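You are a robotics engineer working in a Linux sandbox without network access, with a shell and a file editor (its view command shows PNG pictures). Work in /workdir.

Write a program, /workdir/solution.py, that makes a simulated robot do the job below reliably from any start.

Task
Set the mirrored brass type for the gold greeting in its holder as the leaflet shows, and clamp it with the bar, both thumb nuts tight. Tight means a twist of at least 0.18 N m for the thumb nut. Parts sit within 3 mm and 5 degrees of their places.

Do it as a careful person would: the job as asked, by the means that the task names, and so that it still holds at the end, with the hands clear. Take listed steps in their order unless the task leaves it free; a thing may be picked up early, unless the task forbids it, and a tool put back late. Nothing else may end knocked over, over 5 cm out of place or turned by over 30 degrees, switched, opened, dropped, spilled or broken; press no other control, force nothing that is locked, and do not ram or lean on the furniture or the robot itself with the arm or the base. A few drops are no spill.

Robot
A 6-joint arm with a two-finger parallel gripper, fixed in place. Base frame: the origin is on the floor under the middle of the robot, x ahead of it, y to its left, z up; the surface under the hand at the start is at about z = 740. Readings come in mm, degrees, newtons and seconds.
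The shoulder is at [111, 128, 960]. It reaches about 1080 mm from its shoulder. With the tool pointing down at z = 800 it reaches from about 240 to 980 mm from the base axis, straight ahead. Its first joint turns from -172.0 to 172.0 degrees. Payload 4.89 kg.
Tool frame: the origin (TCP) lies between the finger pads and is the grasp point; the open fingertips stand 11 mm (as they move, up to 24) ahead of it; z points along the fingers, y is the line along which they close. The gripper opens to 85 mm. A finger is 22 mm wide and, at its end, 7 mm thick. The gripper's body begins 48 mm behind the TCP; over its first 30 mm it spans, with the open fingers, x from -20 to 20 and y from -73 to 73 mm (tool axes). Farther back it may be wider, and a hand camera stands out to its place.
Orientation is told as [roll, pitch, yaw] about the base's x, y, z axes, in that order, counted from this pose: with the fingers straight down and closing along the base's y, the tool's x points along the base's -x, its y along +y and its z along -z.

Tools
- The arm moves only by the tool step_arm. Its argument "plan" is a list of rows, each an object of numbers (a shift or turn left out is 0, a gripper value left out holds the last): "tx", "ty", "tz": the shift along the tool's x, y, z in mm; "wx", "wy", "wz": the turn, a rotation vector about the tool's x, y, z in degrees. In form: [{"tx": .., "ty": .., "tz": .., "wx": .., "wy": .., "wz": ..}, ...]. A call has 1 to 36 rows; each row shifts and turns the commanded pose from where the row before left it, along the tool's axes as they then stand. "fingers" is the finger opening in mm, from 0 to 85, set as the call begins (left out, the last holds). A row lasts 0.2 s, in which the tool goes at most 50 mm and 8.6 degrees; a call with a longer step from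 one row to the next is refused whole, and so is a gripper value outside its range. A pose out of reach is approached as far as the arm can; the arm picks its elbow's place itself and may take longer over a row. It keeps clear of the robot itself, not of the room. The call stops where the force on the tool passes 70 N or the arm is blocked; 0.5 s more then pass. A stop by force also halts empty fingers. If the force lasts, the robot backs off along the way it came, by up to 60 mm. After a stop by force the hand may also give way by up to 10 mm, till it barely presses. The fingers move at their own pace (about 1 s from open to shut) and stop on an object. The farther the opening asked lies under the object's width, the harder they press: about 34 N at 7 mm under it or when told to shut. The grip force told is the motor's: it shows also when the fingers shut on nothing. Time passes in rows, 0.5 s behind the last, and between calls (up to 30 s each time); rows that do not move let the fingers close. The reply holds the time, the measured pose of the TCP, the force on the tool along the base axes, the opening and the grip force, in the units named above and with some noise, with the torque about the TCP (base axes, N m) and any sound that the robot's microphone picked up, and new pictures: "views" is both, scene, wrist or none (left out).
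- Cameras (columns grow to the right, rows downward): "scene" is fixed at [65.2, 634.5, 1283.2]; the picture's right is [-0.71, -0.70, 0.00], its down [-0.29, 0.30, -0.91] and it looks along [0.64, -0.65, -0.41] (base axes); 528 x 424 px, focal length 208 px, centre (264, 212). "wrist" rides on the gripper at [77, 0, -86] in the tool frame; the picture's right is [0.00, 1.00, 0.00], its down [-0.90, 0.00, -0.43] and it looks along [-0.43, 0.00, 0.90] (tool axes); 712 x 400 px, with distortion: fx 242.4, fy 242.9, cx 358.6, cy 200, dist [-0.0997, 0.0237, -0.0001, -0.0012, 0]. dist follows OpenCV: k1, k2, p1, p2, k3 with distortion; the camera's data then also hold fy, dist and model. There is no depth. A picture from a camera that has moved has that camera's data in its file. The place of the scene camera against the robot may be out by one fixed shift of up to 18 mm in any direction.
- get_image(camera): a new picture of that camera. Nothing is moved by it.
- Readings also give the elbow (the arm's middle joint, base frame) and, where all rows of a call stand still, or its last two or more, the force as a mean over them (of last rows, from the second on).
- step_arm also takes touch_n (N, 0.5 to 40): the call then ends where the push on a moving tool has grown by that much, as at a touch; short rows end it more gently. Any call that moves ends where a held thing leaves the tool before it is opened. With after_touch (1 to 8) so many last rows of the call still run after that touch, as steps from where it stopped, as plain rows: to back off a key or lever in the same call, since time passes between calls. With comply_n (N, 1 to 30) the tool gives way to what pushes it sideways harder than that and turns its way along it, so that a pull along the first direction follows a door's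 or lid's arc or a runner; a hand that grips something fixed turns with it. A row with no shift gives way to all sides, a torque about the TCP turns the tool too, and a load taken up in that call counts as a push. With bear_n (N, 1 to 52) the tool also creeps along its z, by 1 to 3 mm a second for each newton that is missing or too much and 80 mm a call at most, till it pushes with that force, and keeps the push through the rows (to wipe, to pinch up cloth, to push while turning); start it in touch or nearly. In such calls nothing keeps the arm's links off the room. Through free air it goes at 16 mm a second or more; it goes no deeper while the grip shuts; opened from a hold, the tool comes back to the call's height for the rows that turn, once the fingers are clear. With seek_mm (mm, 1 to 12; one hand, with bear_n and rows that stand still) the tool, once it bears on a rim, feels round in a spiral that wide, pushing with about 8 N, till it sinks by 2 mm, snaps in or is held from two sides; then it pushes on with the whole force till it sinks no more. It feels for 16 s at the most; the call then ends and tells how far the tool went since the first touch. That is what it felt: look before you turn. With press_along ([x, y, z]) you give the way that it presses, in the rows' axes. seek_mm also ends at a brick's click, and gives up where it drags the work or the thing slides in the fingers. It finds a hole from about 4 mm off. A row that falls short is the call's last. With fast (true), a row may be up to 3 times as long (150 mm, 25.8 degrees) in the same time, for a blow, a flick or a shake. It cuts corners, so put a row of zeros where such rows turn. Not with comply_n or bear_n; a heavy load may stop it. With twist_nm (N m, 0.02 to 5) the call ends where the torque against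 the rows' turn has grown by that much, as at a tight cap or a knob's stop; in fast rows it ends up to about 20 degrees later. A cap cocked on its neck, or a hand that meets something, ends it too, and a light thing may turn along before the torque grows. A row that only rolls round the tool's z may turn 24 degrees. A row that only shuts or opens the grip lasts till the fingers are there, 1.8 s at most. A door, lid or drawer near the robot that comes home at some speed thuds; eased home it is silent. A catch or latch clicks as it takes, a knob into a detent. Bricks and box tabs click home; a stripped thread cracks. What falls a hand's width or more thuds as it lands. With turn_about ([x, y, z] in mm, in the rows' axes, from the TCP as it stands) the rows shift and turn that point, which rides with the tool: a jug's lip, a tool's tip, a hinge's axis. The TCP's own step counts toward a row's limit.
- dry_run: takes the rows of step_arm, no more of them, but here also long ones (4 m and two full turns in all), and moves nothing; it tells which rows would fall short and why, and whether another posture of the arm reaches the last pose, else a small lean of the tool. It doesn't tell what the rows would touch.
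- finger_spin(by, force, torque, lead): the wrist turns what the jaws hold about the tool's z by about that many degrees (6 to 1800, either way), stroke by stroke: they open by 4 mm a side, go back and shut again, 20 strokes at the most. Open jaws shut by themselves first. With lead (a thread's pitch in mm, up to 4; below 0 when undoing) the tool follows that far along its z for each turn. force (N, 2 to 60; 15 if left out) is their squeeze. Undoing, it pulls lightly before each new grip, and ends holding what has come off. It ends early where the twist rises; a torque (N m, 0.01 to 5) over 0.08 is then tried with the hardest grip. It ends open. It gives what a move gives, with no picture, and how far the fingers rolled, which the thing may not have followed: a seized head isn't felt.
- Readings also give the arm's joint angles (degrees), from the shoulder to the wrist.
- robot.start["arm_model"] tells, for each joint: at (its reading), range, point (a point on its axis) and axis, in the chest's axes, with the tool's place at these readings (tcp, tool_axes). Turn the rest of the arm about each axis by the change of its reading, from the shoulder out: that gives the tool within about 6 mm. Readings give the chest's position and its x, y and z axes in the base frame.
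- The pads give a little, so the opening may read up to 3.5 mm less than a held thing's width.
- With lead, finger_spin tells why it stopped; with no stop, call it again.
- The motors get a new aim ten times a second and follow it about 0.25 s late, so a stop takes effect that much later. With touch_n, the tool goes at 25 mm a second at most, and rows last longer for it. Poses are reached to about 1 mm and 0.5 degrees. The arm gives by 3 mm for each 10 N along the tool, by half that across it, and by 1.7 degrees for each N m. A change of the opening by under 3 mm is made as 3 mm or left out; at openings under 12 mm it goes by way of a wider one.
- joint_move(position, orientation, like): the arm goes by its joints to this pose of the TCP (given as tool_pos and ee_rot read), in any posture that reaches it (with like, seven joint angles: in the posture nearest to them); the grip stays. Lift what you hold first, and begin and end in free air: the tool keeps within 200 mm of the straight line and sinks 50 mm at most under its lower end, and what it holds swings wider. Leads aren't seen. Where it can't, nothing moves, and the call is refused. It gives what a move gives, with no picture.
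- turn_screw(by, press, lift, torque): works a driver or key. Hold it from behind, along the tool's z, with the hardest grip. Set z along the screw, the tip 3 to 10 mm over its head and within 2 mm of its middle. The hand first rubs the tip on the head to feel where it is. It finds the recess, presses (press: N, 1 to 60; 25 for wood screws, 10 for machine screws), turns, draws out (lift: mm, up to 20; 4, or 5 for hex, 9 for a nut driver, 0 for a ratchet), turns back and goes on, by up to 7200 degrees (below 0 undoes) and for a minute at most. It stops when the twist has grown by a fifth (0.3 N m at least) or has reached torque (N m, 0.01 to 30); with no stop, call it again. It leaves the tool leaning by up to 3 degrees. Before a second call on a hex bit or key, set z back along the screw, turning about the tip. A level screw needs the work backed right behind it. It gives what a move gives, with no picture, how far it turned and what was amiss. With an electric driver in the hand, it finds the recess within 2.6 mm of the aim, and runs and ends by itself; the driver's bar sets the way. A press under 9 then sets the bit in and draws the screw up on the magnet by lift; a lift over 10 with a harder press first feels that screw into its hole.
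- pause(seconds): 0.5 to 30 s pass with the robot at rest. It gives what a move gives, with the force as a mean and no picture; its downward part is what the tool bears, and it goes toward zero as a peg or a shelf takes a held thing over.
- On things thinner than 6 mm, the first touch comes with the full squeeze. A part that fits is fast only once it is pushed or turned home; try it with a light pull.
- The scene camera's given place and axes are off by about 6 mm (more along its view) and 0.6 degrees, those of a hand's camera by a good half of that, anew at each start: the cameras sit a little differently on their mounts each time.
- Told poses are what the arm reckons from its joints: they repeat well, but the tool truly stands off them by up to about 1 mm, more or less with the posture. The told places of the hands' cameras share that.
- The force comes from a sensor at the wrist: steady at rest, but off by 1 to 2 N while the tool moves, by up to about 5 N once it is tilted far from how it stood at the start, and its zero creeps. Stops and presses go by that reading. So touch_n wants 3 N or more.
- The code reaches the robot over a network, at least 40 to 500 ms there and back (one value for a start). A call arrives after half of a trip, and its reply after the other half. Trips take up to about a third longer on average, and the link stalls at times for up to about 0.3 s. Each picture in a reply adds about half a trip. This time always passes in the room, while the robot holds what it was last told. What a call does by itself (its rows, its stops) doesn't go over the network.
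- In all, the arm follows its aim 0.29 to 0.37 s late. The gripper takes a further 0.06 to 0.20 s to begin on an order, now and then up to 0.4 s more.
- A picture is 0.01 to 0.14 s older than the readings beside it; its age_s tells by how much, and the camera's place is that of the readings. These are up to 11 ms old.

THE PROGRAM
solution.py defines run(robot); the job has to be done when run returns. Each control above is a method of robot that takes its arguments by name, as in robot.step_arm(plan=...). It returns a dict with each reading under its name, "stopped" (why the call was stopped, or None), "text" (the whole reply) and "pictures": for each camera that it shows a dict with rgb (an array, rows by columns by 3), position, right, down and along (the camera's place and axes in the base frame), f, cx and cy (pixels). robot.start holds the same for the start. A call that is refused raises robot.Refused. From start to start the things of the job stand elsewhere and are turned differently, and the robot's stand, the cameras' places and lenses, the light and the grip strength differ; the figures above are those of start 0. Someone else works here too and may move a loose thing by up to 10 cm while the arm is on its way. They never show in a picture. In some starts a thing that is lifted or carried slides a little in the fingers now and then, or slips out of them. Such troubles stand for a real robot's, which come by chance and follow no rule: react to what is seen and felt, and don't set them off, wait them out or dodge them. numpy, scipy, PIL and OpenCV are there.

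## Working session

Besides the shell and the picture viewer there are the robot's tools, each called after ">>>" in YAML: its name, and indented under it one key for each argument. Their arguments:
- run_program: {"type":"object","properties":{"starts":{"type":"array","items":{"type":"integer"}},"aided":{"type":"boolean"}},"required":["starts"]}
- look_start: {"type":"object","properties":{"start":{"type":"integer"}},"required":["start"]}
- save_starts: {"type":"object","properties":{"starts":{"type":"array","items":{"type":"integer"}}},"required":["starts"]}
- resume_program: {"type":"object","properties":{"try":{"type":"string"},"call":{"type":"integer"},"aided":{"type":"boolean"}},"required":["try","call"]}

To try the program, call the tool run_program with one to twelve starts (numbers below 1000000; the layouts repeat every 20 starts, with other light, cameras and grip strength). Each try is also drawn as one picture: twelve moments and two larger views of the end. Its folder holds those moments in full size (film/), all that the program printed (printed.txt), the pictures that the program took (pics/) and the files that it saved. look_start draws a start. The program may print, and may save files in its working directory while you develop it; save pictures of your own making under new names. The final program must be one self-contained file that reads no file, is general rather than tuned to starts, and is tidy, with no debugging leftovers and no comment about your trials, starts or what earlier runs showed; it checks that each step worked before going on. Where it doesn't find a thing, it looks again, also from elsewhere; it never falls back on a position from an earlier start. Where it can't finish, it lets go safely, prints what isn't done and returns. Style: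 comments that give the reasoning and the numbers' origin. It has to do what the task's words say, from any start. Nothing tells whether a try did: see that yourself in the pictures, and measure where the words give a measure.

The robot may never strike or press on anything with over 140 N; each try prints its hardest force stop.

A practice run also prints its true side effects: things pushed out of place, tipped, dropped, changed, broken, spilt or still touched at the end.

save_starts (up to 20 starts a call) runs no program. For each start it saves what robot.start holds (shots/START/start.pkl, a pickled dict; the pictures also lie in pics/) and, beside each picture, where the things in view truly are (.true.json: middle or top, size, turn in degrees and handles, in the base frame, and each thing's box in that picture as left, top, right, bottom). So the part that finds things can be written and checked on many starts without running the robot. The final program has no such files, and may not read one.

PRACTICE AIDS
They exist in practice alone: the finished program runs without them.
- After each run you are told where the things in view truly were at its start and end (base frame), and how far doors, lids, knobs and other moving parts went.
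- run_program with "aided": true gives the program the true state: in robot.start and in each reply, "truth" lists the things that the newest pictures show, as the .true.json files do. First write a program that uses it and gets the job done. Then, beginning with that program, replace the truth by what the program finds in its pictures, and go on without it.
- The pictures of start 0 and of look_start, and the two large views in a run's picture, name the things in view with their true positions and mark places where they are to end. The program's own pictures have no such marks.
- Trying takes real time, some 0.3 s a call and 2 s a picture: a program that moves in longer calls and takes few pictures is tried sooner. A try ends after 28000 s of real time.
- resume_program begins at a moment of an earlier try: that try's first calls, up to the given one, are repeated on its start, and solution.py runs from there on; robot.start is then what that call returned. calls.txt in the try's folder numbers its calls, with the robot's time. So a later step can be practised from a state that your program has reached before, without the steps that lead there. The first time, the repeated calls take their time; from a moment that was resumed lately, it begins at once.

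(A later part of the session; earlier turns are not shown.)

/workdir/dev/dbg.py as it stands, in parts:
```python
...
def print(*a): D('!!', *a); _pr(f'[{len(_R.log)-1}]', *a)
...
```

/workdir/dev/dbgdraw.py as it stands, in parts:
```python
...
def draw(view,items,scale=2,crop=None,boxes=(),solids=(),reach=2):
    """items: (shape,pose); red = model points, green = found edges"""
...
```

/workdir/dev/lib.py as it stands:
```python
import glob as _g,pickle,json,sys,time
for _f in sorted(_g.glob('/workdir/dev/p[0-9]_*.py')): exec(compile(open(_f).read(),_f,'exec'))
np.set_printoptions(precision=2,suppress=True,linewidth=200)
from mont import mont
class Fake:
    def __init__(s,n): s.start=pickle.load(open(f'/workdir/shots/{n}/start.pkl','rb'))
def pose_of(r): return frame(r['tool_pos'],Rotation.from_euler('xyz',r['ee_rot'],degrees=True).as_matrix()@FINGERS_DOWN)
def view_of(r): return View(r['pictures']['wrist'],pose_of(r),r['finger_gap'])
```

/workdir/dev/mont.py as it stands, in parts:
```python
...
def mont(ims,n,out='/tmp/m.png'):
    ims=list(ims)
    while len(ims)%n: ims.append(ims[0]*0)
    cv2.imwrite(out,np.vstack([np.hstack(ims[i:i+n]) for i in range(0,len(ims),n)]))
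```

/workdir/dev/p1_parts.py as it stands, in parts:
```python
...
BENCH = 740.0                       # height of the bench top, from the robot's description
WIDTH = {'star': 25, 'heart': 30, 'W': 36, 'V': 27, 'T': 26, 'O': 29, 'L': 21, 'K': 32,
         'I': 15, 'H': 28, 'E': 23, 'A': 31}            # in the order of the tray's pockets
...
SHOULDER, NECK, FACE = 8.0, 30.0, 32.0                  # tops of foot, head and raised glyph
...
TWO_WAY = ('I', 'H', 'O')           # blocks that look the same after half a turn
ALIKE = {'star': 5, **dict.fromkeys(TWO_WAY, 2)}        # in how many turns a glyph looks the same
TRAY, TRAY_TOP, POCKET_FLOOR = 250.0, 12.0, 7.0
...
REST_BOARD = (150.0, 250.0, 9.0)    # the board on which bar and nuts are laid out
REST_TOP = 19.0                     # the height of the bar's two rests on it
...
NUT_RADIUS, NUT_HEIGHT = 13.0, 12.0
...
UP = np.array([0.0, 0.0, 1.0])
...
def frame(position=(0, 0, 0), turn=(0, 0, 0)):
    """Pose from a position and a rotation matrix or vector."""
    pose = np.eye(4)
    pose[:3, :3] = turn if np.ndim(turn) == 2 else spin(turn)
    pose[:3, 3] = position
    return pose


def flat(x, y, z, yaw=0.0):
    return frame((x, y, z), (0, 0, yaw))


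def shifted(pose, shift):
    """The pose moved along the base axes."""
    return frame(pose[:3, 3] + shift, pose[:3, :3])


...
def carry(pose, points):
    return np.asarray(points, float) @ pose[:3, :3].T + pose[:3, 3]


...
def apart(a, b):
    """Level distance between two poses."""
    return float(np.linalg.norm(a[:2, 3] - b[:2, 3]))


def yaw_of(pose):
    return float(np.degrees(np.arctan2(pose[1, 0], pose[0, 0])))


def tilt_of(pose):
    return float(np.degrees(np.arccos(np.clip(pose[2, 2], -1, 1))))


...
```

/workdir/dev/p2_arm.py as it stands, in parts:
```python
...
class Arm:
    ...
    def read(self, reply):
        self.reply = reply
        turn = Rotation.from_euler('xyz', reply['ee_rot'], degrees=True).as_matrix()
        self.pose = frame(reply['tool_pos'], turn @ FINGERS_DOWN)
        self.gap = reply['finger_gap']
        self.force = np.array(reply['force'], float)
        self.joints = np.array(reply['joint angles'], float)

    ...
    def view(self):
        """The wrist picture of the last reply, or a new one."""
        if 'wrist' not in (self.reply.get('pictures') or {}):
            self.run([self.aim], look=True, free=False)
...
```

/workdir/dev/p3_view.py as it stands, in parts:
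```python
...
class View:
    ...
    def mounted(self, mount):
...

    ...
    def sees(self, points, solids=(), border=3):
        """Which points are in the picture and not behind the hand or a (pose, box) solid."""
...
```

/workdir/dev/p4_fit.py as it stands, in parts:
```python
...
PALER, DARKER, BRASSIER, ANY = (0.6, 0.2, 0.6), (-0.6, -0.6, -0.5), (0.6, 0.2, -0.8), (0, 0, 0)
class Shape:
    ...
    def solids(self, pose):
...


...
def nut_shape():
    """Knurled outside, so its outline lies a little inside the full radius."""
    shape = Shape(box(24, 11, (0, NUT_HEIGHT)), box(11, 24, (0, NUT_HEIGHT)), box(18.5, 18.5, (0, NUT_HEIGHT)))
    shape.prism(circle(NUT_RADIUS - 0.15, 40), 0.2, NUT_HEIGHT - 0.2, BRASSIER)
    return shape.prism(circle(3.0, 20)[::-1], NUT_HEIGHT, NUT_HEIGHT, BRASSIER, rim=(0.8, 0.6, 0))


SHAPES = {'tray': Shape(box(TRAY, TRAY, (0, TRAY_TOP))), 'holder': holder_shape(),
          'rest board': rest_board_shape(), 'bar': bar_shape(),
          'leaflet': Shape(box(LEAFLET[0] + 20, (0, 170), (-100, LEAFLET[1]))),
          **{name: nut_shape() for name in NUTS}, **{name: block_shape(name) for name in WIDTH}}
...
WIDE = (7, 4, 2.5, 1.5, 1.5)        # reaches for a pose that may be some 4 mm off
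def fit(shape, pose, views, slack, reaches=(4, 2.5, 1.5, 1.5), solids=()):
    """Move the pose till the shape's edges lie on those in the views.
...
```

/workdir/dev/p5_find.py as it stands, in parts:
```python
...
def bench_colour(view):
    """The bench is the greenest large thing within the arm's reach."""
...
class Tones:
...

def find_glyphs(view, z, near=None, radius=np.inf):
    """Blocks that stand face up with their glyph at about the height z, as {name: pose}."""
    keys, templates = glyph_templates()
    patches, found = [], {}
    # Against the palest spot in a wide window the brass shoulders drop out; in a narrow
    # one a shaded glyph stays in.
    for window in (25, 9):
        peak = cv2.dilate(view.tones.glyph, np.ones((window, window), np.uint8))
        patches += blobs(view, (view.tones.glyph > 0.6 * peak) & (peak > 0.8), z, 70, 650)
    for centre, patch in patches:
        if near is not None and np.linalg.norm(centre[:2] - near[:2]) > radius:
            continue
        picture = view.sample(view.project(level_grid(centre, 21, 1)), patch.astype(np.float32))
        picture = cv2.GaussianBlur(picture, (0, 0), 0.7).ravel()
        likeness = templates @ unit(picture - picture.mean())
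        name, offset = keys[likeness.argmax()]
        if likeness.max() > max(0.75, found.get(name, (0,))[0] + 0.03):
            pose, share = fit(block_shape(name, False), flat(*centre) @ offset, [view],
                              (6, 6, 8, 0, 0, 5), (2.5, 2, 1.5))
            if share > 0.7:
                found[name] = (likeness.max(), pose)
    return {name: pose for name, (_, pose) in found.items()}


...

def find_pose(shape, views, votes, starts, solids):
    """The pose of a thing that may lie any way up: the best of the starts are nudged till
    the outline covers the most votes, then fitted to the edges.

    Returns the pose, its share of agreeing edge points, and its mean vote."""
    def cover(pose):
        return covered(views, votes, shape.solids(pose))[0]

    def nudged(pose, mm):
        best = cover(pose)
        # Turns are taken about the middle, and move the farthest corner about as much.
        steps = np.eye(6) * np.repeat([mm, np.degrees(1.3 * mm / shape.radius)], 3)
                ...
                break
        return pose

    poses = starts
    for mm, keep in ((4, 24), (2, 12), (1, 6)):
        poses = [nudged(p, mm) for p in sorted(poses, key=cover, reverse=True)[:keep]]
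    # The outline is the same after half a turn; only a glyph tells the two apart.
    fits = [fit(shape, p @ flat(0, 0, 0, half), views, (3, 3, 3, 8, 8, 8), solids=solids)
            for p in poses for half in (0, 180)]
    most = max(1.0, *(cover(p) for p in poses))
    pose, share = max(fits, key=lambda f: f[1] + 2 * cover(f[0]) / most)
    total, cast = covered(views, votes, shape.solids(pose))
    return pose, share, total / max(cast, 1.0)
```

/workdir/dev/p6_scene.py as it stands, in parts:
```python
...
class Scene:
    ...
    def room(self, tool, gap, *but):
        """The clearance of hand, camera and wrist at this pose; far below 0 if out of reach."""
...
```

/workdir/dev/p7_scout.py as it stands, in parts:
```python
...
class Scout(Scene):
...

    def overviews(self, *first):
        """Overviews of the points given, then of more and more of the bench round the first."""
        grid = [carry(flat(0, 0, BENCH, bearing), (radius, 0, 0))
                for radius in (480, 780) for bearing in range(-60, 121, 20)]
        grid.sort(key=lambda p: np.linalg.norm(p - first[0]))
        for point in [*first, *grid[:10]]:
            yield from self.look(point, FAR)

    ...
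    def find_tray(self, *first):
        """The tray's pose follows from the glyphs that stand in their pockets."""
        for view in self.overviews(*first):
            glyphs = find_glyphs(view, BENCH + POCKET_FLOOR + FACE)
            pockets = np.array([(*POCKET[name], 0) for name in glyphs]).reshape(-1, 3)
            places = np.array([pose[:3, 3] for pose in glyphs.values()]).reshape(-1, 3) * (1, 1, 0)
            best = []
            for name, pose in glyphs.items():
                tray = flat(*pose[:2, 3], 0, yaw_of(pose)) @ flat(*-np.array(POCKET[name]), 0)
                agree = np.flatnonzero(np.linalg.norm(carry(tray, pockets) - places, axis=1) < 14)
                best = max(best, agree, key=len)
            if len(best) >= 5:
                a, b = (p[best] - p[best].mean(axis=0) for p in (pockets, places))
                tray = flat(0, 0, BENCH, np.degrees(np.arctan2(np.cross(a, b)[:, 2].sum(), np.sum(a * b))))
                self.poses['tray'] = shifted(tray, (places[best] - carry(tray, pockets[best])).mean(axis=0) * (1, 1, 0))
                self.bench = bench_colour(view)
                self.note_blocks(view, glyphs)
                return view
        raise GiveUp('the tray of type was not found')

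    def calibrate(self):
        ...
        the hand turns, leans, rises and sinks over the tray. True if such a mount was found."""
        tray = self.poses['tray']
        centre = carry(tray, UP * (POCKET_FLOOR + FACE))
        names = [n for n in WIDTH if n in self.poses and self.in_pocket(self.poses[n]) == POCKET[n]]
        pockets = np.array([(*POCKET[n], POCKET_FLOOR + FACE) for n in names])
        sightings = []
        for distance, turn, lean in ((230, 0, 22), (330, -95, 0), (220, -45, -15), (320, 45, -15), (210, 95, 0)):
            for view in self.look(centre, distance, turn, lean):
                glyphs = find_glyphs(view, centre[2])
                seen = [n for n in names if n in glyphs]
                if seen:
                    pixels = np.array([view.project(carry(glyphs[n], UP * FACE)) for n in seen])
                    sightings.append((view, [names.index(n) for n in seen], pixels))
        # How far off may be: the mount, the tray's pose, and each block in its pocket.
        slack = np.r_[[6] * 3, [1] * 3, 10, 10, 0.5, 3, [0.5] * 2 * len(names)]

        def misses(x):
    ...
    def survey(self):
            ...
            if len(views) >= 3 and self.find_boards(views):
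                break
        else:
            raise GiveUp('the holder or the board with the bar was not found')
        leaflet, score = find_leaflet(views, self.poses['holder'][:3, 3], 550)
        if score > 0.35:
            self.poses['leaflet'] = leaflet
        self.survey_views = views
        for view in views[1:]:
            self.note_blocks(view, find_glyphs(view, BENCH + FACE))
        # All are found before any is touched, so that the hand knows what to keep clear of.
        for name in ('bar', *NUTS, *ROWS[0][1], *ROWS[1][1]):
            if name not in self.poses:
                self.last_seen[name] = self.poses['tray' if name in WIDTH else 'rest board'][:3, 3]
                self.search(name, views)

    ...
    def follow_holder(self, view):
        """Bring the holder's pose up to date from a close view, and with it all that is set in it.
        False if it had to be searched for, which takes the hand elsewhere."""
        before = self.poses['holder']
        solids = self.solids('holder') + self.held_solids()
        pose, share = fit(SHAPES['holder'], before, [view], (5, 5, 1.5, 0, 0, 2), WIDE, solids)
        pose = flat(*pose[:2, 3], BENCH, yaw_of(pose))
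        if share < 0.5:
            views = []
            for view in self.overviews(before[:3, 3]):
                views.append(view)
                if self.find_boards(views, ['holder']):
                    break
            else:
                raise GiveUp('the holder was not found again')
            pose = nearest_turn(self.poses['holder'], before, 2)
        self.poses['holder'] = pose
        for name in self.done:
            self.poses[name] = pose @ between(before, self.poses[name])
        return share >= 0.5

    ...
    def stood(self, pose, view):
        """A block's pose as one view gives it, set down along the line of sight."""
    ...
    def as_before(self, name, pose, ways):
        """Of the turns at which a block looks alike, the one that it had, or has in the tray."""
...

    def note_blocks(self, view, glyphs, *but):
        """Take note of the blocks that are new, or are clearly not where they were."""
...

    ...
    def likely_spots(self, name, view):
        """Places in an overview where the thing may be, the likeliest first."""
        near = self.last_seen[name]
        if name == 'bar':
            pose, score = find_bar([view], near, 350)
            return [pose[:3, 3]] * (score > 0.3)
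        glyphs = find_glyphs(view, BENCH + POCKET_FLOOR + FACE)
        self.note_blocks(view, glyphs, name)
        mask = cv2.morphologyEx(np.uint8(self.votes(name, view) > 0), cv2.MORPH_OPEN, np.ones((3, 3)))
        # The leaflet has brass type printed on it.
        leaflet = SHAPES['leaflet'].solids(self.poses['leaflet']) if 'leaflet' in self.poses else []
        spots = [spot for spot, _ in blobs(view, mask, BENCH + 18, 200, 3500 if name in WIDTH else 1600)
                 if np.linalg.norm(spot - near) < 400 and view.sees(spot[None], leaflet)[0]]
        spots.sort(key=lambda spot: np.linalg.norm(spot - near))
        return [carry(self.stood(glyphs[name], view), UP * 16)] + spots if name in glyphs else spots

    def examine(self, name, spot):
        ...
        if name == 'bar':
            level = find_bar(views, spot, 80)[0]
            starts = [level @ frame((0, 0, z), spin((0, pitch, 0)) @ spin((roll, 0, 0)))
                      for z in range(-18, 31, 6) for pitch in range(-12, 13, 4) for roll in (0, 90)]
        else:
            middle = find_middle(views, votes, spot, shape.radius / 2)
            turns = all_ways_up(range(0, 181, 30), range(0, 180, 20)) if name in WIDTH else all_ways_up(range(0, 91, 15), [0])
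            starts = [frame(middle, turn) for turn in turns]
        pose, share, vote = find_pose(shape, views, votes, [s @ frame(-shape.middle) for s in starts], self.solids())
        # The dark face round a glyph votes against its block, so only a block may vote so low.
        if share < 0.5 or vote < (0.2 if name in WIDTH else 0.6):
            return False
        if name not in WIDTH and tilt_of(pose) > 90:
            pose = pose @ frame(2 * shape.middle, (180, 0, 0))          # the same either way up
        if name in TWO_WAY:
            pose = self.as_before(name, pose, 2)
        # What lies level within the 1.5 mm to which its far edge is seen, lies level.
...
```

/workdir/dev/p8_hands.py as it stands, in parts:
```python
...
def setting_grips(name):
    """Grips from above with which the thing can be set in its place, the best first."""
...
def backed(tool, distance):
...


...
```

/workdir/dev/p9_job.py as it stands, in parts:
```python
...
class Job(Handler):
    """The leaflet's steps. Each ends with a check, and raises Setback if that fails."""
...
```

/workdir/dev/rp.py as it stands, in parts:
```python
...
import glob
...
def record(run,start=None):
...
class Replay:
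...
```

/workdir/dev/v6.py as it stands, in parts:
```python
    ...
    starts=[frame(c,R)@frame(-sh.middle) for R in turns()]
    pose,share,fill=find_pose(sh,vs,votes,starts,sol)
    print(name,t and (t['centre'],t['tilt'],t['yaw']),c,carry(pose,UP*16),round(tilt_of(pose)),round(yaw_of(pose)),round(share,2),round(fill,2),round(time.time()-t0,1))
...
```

```bash
cd /workdir/dev; head -60 ../runs/019_start2/log.txt; cat > v8.py <<'E'
from rp import *
log=record(19,2); R=Replay(log,18); j=Job(R)
j.survey()
g=setting_grips('star')[0]; t=j.poses['star']@g.pose
print(j.poses['star'], t)
for gap in (32,35,39,44): print(gap,[j.room(p,gap) for p in (t,backed(t,12),backed(t,25))], j.room(t,gap,'star'), j.room(t,gap,'star','tray'))
E
python3 v8.py
```

```text
[9]    fit find_boards ['holder'] [-2.2 -0.   0.   0.   0.   0.9] 0.84
[9]    fit find_boards ['rest board'] [ 0.2 -1.5  0.   0.   0.   0.5] 0.78
[9] search bar t 28.90
[9] examine bar [867.1 209.2 764. ] t 28.90
[12]    find_pose [866.6 208.5 759.3] tilt 0.68 yaw 45.28 share 0.99 vote 0.70935506
[12]    fit examine ['bar'] [ 0.  -0.1  0.   0.   0.  -0. ] 0.99
[12] search first nut t 50.00
[12] examine first nut [884.   93.7 758. ] t 50.00
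[15]    find_pose [882.8  93.9 749.2] tilt 4.52 yaw 107.22 share 0.92 vote 0.97728217
[15]    fit examine ['first nut'] [-0.3 -0.6  0.   0.   0.  -0. ] 0.91
[15] search second nut t 67.10
[15] examine second nut [906.3 311.7 758. ] t 67.10
[18]    find_pose [908.7 309.9 749.6] tilt 7.62 yaw 83.26 share 0.89 vote 0.9670558
[18] set_block star 0 t 84.80
[18]   spot [732.6  -1.1 740. ]
[18] !! Setback: there is no room to grip the star
[18] recover t 84.80
[20] set_block star 1 t 92.20
[20] search star t 92.20
[21] examine star [647.7 546.1 758. ] t 96.40
[24]    find_pose [598.8 546.9 743.7] tilt 6.25 yaw 139.47 share 0.21 vote 0.07877616
[25] examine star [484.6 429.3 763. ] t 114.00
[28]    find_pose [487.1 432.5 739.7] tilt 21.06 yaw 135.55 share 0.17 vote 0.43915418
[28] examine star [618.2 527.7 758. ] t 124.90
[31]    find_pose [599.5 547.5 743.9] tilt 1.89 yaw 136.71 share 0.24 vote 0.115851544
[32] examine star [484.5 429.3 763. ] t 147.20
[35]    find_pose [489.6 433.3 736.9] tilt 31.61 yaw -43.21 share 0.20 vote 0.4344746
[35] examine star [615.6 523.5 758. ] t 157.90
[38]    find_pose [599.7 547.1 744.5] tilt 4.11 yaw -44.16 share 0.26 vote 0.07064816
[40] examine star [573.2 450.4 758. ] t 184.30
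[43]    find_pose [544.3 486.6 746.2] tilt 8.72 yaw 135.63 share 0.35 vote 0.7577535
[50] !! Cannot go on: the star was not found
[51] !! Not in place: star, W, I, T, H, L, O, V, E, heart, bar, first nut, second nut
[[  0.53   0.85   0.   946.84]
 [ -0.85   0.53   0.   423.19]
 [  0.     0.     1.   740.  ]
 [  0.     0.     0.     1.  ]] [[  0.53  -0.85   0.   946.31]
 [ -0.85  -0.53   0.   424.04]
 [  0.     0.    -1.   777.84]
 [  0.     0.     0.     1.  ]]
32 [-1000.0, -1000.0, -1000.0] -1000.0 -1000.0
35 [-1000.0, -1000.0, -1000.0] -1000.0 -1000.0
39 [-1000.0, -1000.0, -1000.0] -1000.0 -1000.0
44 [-1000.0, -1000.0, -1000.0] -1000.0 -1000.0
```

```bash
cd /workdir/dev; cat > v8.py <<'E'
from rp import *
from dbgdraw import draw
log=record(19,2); R=Replay(log,18); j=Job(R)
j.survey()
ims=[]
for n,ids in (('first nut',(13,14,15)),('second nut',(16,17,18))):
    vs=[view_of(log[i][2]).mounted(j.arm.mount) for i in ids]
    p=j.poses[n]; print(p[:3,3],tilt_of(p))
    lv=fit(SHAPES[n],flat(*p[:2,3],749),vs,(2,2,0,0,0,0)); print(lv[0][:3,3],lv[1])
    fr=fit(SHAPES[n],lv[0],vs,(3,3,3,8,8,8)); print(fr[0][:3,3],tilt_of(fr[0]),fr[1])
    for v in vs: ims.append(draw(v,[(SHAPES[n],lv[0])],8,(carry(p,UP*6),26,24)))
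mont(ims,3)
E
python3 v8.py
```

```text
[883.51  93.72 749.  ] 0.0
[883.52  93.71 749.  ] 0.919047619047619
[883.36  93.86 749.03] 1.4961949542731705 0.9285714285714286
[908.7  309.9  749.58] 7.617847492714513
[907.55 310.29 749.  ] 0.9095238095238095
[907.59 310.27 749.06] 0.42336823760047293 0.9238095238095239
```

View /tmp/m.png

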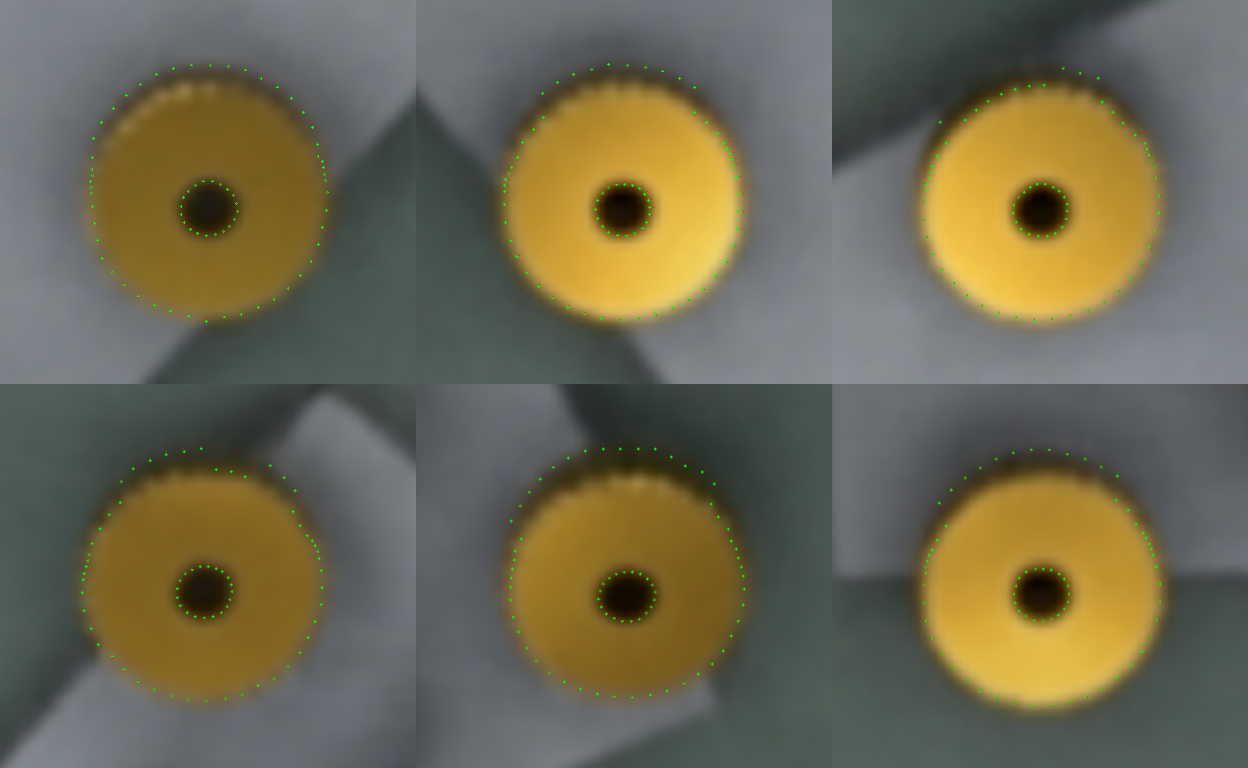

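```bash
cd /workdir/dev; python3 - <<'E'
s=open('p4_fit.py').read()
s=s.replace("0.2, NUT_HEIGHT - 0.2, BRASSIER)","0.2, NUT_HEIGHT - 0.2, BRASSIER, rim=BRASSIER)")
open('p4_fit.py','w').write(s)
s=open('p5_find.py').read()
s=s.replace("""def find_pose(shape, views, votes, starts, solids):
    \"\"\"The pose of a thing that may lie any way up: the best of the starts are nudged till
    the outline covers the most votes, then fitted to the edges.
""","""def find_pose(shape, views, votes, starts, guesses, solids):
    \"\"\"The pose of a thing that may lie any way up. The best of the starts are nudged till
    the outline covers the most votes; these and the guesses are then fitted to the edges.
""")
s=s.replace("""            for p in poses for half in (0, 180)]
    most = max(1.0, *(cover(p) for p in poses))
    pose, share = max(fits, key=lambda f: f[1] + 2 * cover(f[0]) / most)
""","""            for p in poses for half in (0, 180)]
    fits += [fit(shape, p, views, (4, 4, 6, 8, 8, 8), WIDE, solids) for p in guesses]
    most = max(1.0, *(cover(p) for p in poses))
    pose = max(fits, key=lambda f: f[1] + cover(f[0]) / most)[0]
    pose, share = fit(shape, pose, views, (3, 3, 3, 12, 12, 12), solids=solids)
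""")
s=s.replace('''def find_glyphs(view, z, near=None, radius=np.inf):
    """Blocks that stand face up with their glyph at about the height z, as {name: pose}."""''','''def find_glyphs(view, z, screens=()):
    """Blocks that stand face up with their glyph at about the height z, as {name: pose}.
    What would be behind one of the screens (solids) is passed over."""''')
s=s.replace("""        if near is not None and np.linalg.norm(centre[:2] - near[:2]) > radius:
""","""        if not view.sees(centre[None], screens)[0]:
""")
open('p5_find.py','w').write(s)

s=open('p7_scout.py').read()
s=s.replace("""            glyphs = find_glyphs(view, BENCH + POCKET_FLOOR + FACE)
            pockets""","""            glyphs = self.glyphs(view)
            pockets""")
s=s.replace("""                self.poses['tray'] = shifted(tray, (places[best] - carry(tray, pockets[best])).mean(axis=0) * (1, 1, 0))
                self.bench = bench_colour(view)
                self.note_blocks(view, glyphs)
""","""                tray = shifted(tray, (places[best] - carry(tray, pockets[best])).mean(axis=0) * (1, 1, 0))
                self.poses = {'tray': tray}
                self.bench = bench_colour(view)
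                self.note_blocks(view, {name: pose for name, pose in glyphs.items() if apart(pose, tray) < 150})
""")
s=s.replace("glyphs = find_glyphs(view, centre[2])","glyphs = self.glyphs(view)")
s=s.replace("""        for view in views[1:]:
            self.note_blocks(view, find_glyphs(view, BENCH + FACE))
""","""        for view in views:
            self.note_blocks(view, self.glyphs(view), *self.poses)
""")
s=s.replace('''    def overviews(self''','''    def screens(self):
        """The leaflet has brass type printed on it, which must not be taken for the real."""
        return SHAPES['leaflet'].solids(self.poses['leaflet']) if 'leaflet' in self.poses else []

    def glyphs(self, view):
        return find_glyphs(view, BENCH + POCKET_FLOOR + FACE, self.screens())

    def overviews(self''')
s=s.replace("""        glyphs = find_glyphs(view, BENCH + POCKET_FLOOR + FACE)
        self.note_blocks(view, glyphs, name)""","""        glyphs = self.glyphs(view)
        self.note_blocks(view, glyphs, name)""")
s=s.replace("""        # The leaflet has brass type printed on it.
        leaflet = SHAPES['leaflet'].solids(self.poses['leaflet']) if 'leaflet' in self.poses else []
""","")
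s=s.replace("view.sees(spot[None], leaflet)[0]","view.sees(spot[None], self.screens())[0]")
old=s[s.index("        pose, share, vote = find_pose("):s.index("        self.poses[name] = pose\n        return True")]
new='''        # A block that shows its glyph is best started from that, at each turn at which it looks alike.
        ways = ALIKE.get(name, 1)
        guesses = [self.stood(glyphs[name], view) @ flat(0, 0, 0, 360 * way / ways) for view in views
                   if name in WIDTH and name in (glyphs := self.glyphs(view)) for way in range(ways)]
        starts = [start @ frame(-shape.middle) for start in starts]
        pose, share, vote = find_pose(shape, views, votes, starts, guesses, self.solids())
        # The dark face round a glyph votes against its block, so only a block may vote low.
        if share < 0.5 or vote < (0.0 if name in WIDTH else 0.5):
            return False
        if name not in WIDTH and tilt_of(pose) > 90:
            pose = pose @ frame(2 * shape.middle, (180, 0, 0))          # the same either way up
        if name in TWO_WAY:
            pose = self.as_before(name, pose, 2)
        # Most things lie level on a known height; where that fits as well, it is the surer.
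        middle = carry(pose, shape.middle) - shape.middle
        z = min(BENCH + np.array([0, POCKET_FLOOR, REST_BOARD[2], TRAY_TOP, REST_TOP]), key=lambda h: abs(h - middle[2]))
        level = flat(*(middle + shape.middle)[:2], z, yaw_of(pose))
        level, level_share = fit(shape, level, views, (2, 2, 0, 0, 0, 2), solids=self.solids())
        if tilt_of(pose) < 10 and level_share > share - 0.04:
            pose = level
'''
s=s.replace(old,new)
open('p7_scout.py','w').write(s)
s=open('p8_hands.py').read()
s=s.replace("find_glyphs(view, BENCH + POCKET_FLOOR + FACE)","self.glyphs(view)")
open('p8_hands.py','w').write(s)
E
sed -i 's/find_pose(sh,vs,votes,starts,sol)/find_pose(sh,vs,votes,starts,[],sol)/' v6.py; python3 v6.py; ./mk.sh dbg.py
```

```text
T ([510.0, 468.0, 765.0], 90, -60.0) [508.88 468.35 767.  ] [510.12 467.21 764.13] 90 66 0.75 0.97 1.4
V ([462.0, 629.0, 768.0], 0, -134.0) [463.74 626.13 758.  ] [462.39 628.37 767.85] 0 -133 0.71 0.36 1.1
I ([688.0, 283.0, 763.0], 87, 165.0) [688.09 283.23 764.  ] [687.95 282.77 762.64] 86 163 0.66 0.96 1.1
H ([492.0, 220.0, 756.0], 0, -103.0) [491.26 222.32 749.  ] [492.14 220.48 755.61] 1 -102 0.83 0.39 1.2
O ([599.0, 478.0, 764.0], 26, -153.0) [596.04 484.77 764.  ] [599.27 477.47 763.67] 26 27 0.87 0.55 1.2
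heart ([505.0, 286.0, 755.0], 90, -106.0) [505.37 285.3  761.  ] [505.37 285.01 753.91] 90 -7 0.73 0.91 1.0
E ([713.0, 317.0, 769.0], 105, 76.0) [713.   318.07 773.  ] [713.17 316.88 769.6 ] 104 -105 0.71 0.88 1.0
T ([558.0, -125.0, 765.0], 90, -84.0) [ 558.09 -122.07  767.  ] [ 558.27 -124.7   764.25] 90 29 0.68 0.97 1.1
V ([627.0, 25.0, 768.0], 0, -177.0) [627.51  21.94 755.  ] [626.6   21.22 750.64] 162 -178 0.36 0.37 1.1
I ([667.0, -255.0, 765.0], 66, -128.0) [ 665.96 -256.17  767.  ] [ 667.27 -255.24  764.25] 66 -128 0.82 0.94 1.1
H ([427.0, -185.0, 756.0], 0, -8.0) [ 426.58 -185.85  746.  ] [ 426.91 -185.07  755.71] 1 172 0.88 0.44 1.1
O ([630.0, -176.0, 764.0], 32, -177.0) [ 630.93 -166.35  767.  ] [ 630.56 -175.54  763.16] 32 -177 0.86 0.61 1.1
heart ([358.0, -188.0, 755.0], 90, -4.0) [ 357.75 -189.32  761.  ] [ 358.57 -188.    754.26] 88 171 0.66 0.91 1.0
E ([620.0, -250.0, 769.0], 105, 98.0) [ 629.15 -300.45  782.  ] [ 633.47 -302.85  776.21] 90 -144 0.57 0.95 1.0
1776 ../solution.py
```

>>> run_program:
  starts: [2]

```text
start 2: the program ran to its end; ended at 1508 s after 367 calls; force stops 0; side effects: none; picture: runs/020_start2/film.png
truly, at the start (base frame, mm): type holder middle [682.0, 309.0, 760.0], turned 75.0 degrees; brass star block middle [485.0, 430.0, 763.0], turned -45.0 degrees; letter w block middle [401.0, 516.0, 763.0], turned -45.0 degrees; letter i block middle [601.0, 546.0, 763.0], turned -45.0 degrees; letter t block middle [543.0, 488.0, 763.0], turned -45.0 degrees; letter h block middle [559.0, 589.0, 763.0], turned -45.0 degrees; letter l block middle [459.0, 573.0, 763.0], turned -45.0 degrees; letter o block middle [501.0, 531.0, 763.0], turned -45.0 degrees; letter v block middle [358.0, 558.0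, 763.0], turned -45.0 degrees; letter e block middle [517.0, 631.0, 763.0], turned -45.0 degrees; brass heart block middle [443.0, 473.0, 763.0], turned -45.0 degrees; clamp bar middle [866.0, 209.0, 764.0], turned 45.0 degrees; thumb nut middle [883.0, 94.0, 755.0], turned 102.0 degrees; thumb nut middle [907.0, 310.0, 755.0], turned -42.0 degrees; type board middle [480.0, 552.0, 746.0], turned -45.0 degrees; letter k block middle [416.0, 616.0, 763.0], turned -45.0 degrees
truly, at the end (base frame, mm): type holder middle [680.0, 310.0, 760.0], turned 74.0 degrees; brass star block middle [674.0, 368.0, 768.0], turned 74.0 degrees; letter w block middle [665.0, 338.0, 768.0], turned 74.0 degrees; letter i block middle [658.0, 314.0, 768.0], turned 74.0 degrees; letter t block middle [652.0, 294.0, 768.0], turned 74.0 degrees; letter h block middle [645.0, 268.0, 768.0], turned 74.0 degrees; letter l block middle [717.0, 357.0, 768.0], turned 74.0 degrees; letter o block middle [710.0, 333.0, 768.0], turned 74.0 degrees; letter v block middle [702.0, 306.0, 768.0], turned 74.0 degrees; letter e block middle [695.0, 282.0, 768.0], turned 74.0 degrees; brass heart block middle [688.0, 257.0, 768.0], turned 74.0 degrees; clamp bar middle [680.0, 311.0, 765.0], turned 74.0 degrees; thumb nut middle [710.0, 411.0, 775.0], turned -139.0 degrees; thumb nut middle [651.0, 209.0, 778.0], turned -89.0 degrees; clamp board middle [887.0, 187.0, 749.0], turned -45.0 degrees
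[201] Setback: the second nut did not come tight
[231] Setback: stopped in row 3: the held thing left the tool; the commanded pose is now the measured one
[263] Setback: the second nut is not where it was
[292] Setback: the second nut is not where it was
[324] Setback: stopped in row 3: the held thing left the tool; the commanded pose is now the measured one
[361] Setback: stopped in row 3: the held thing left the tool; the commanded pose is now the measured one
[361] Cannot go on: the same step failed six times
[364] Setback: the second nut is not in the fingers
[367] Not in place: second nut
```

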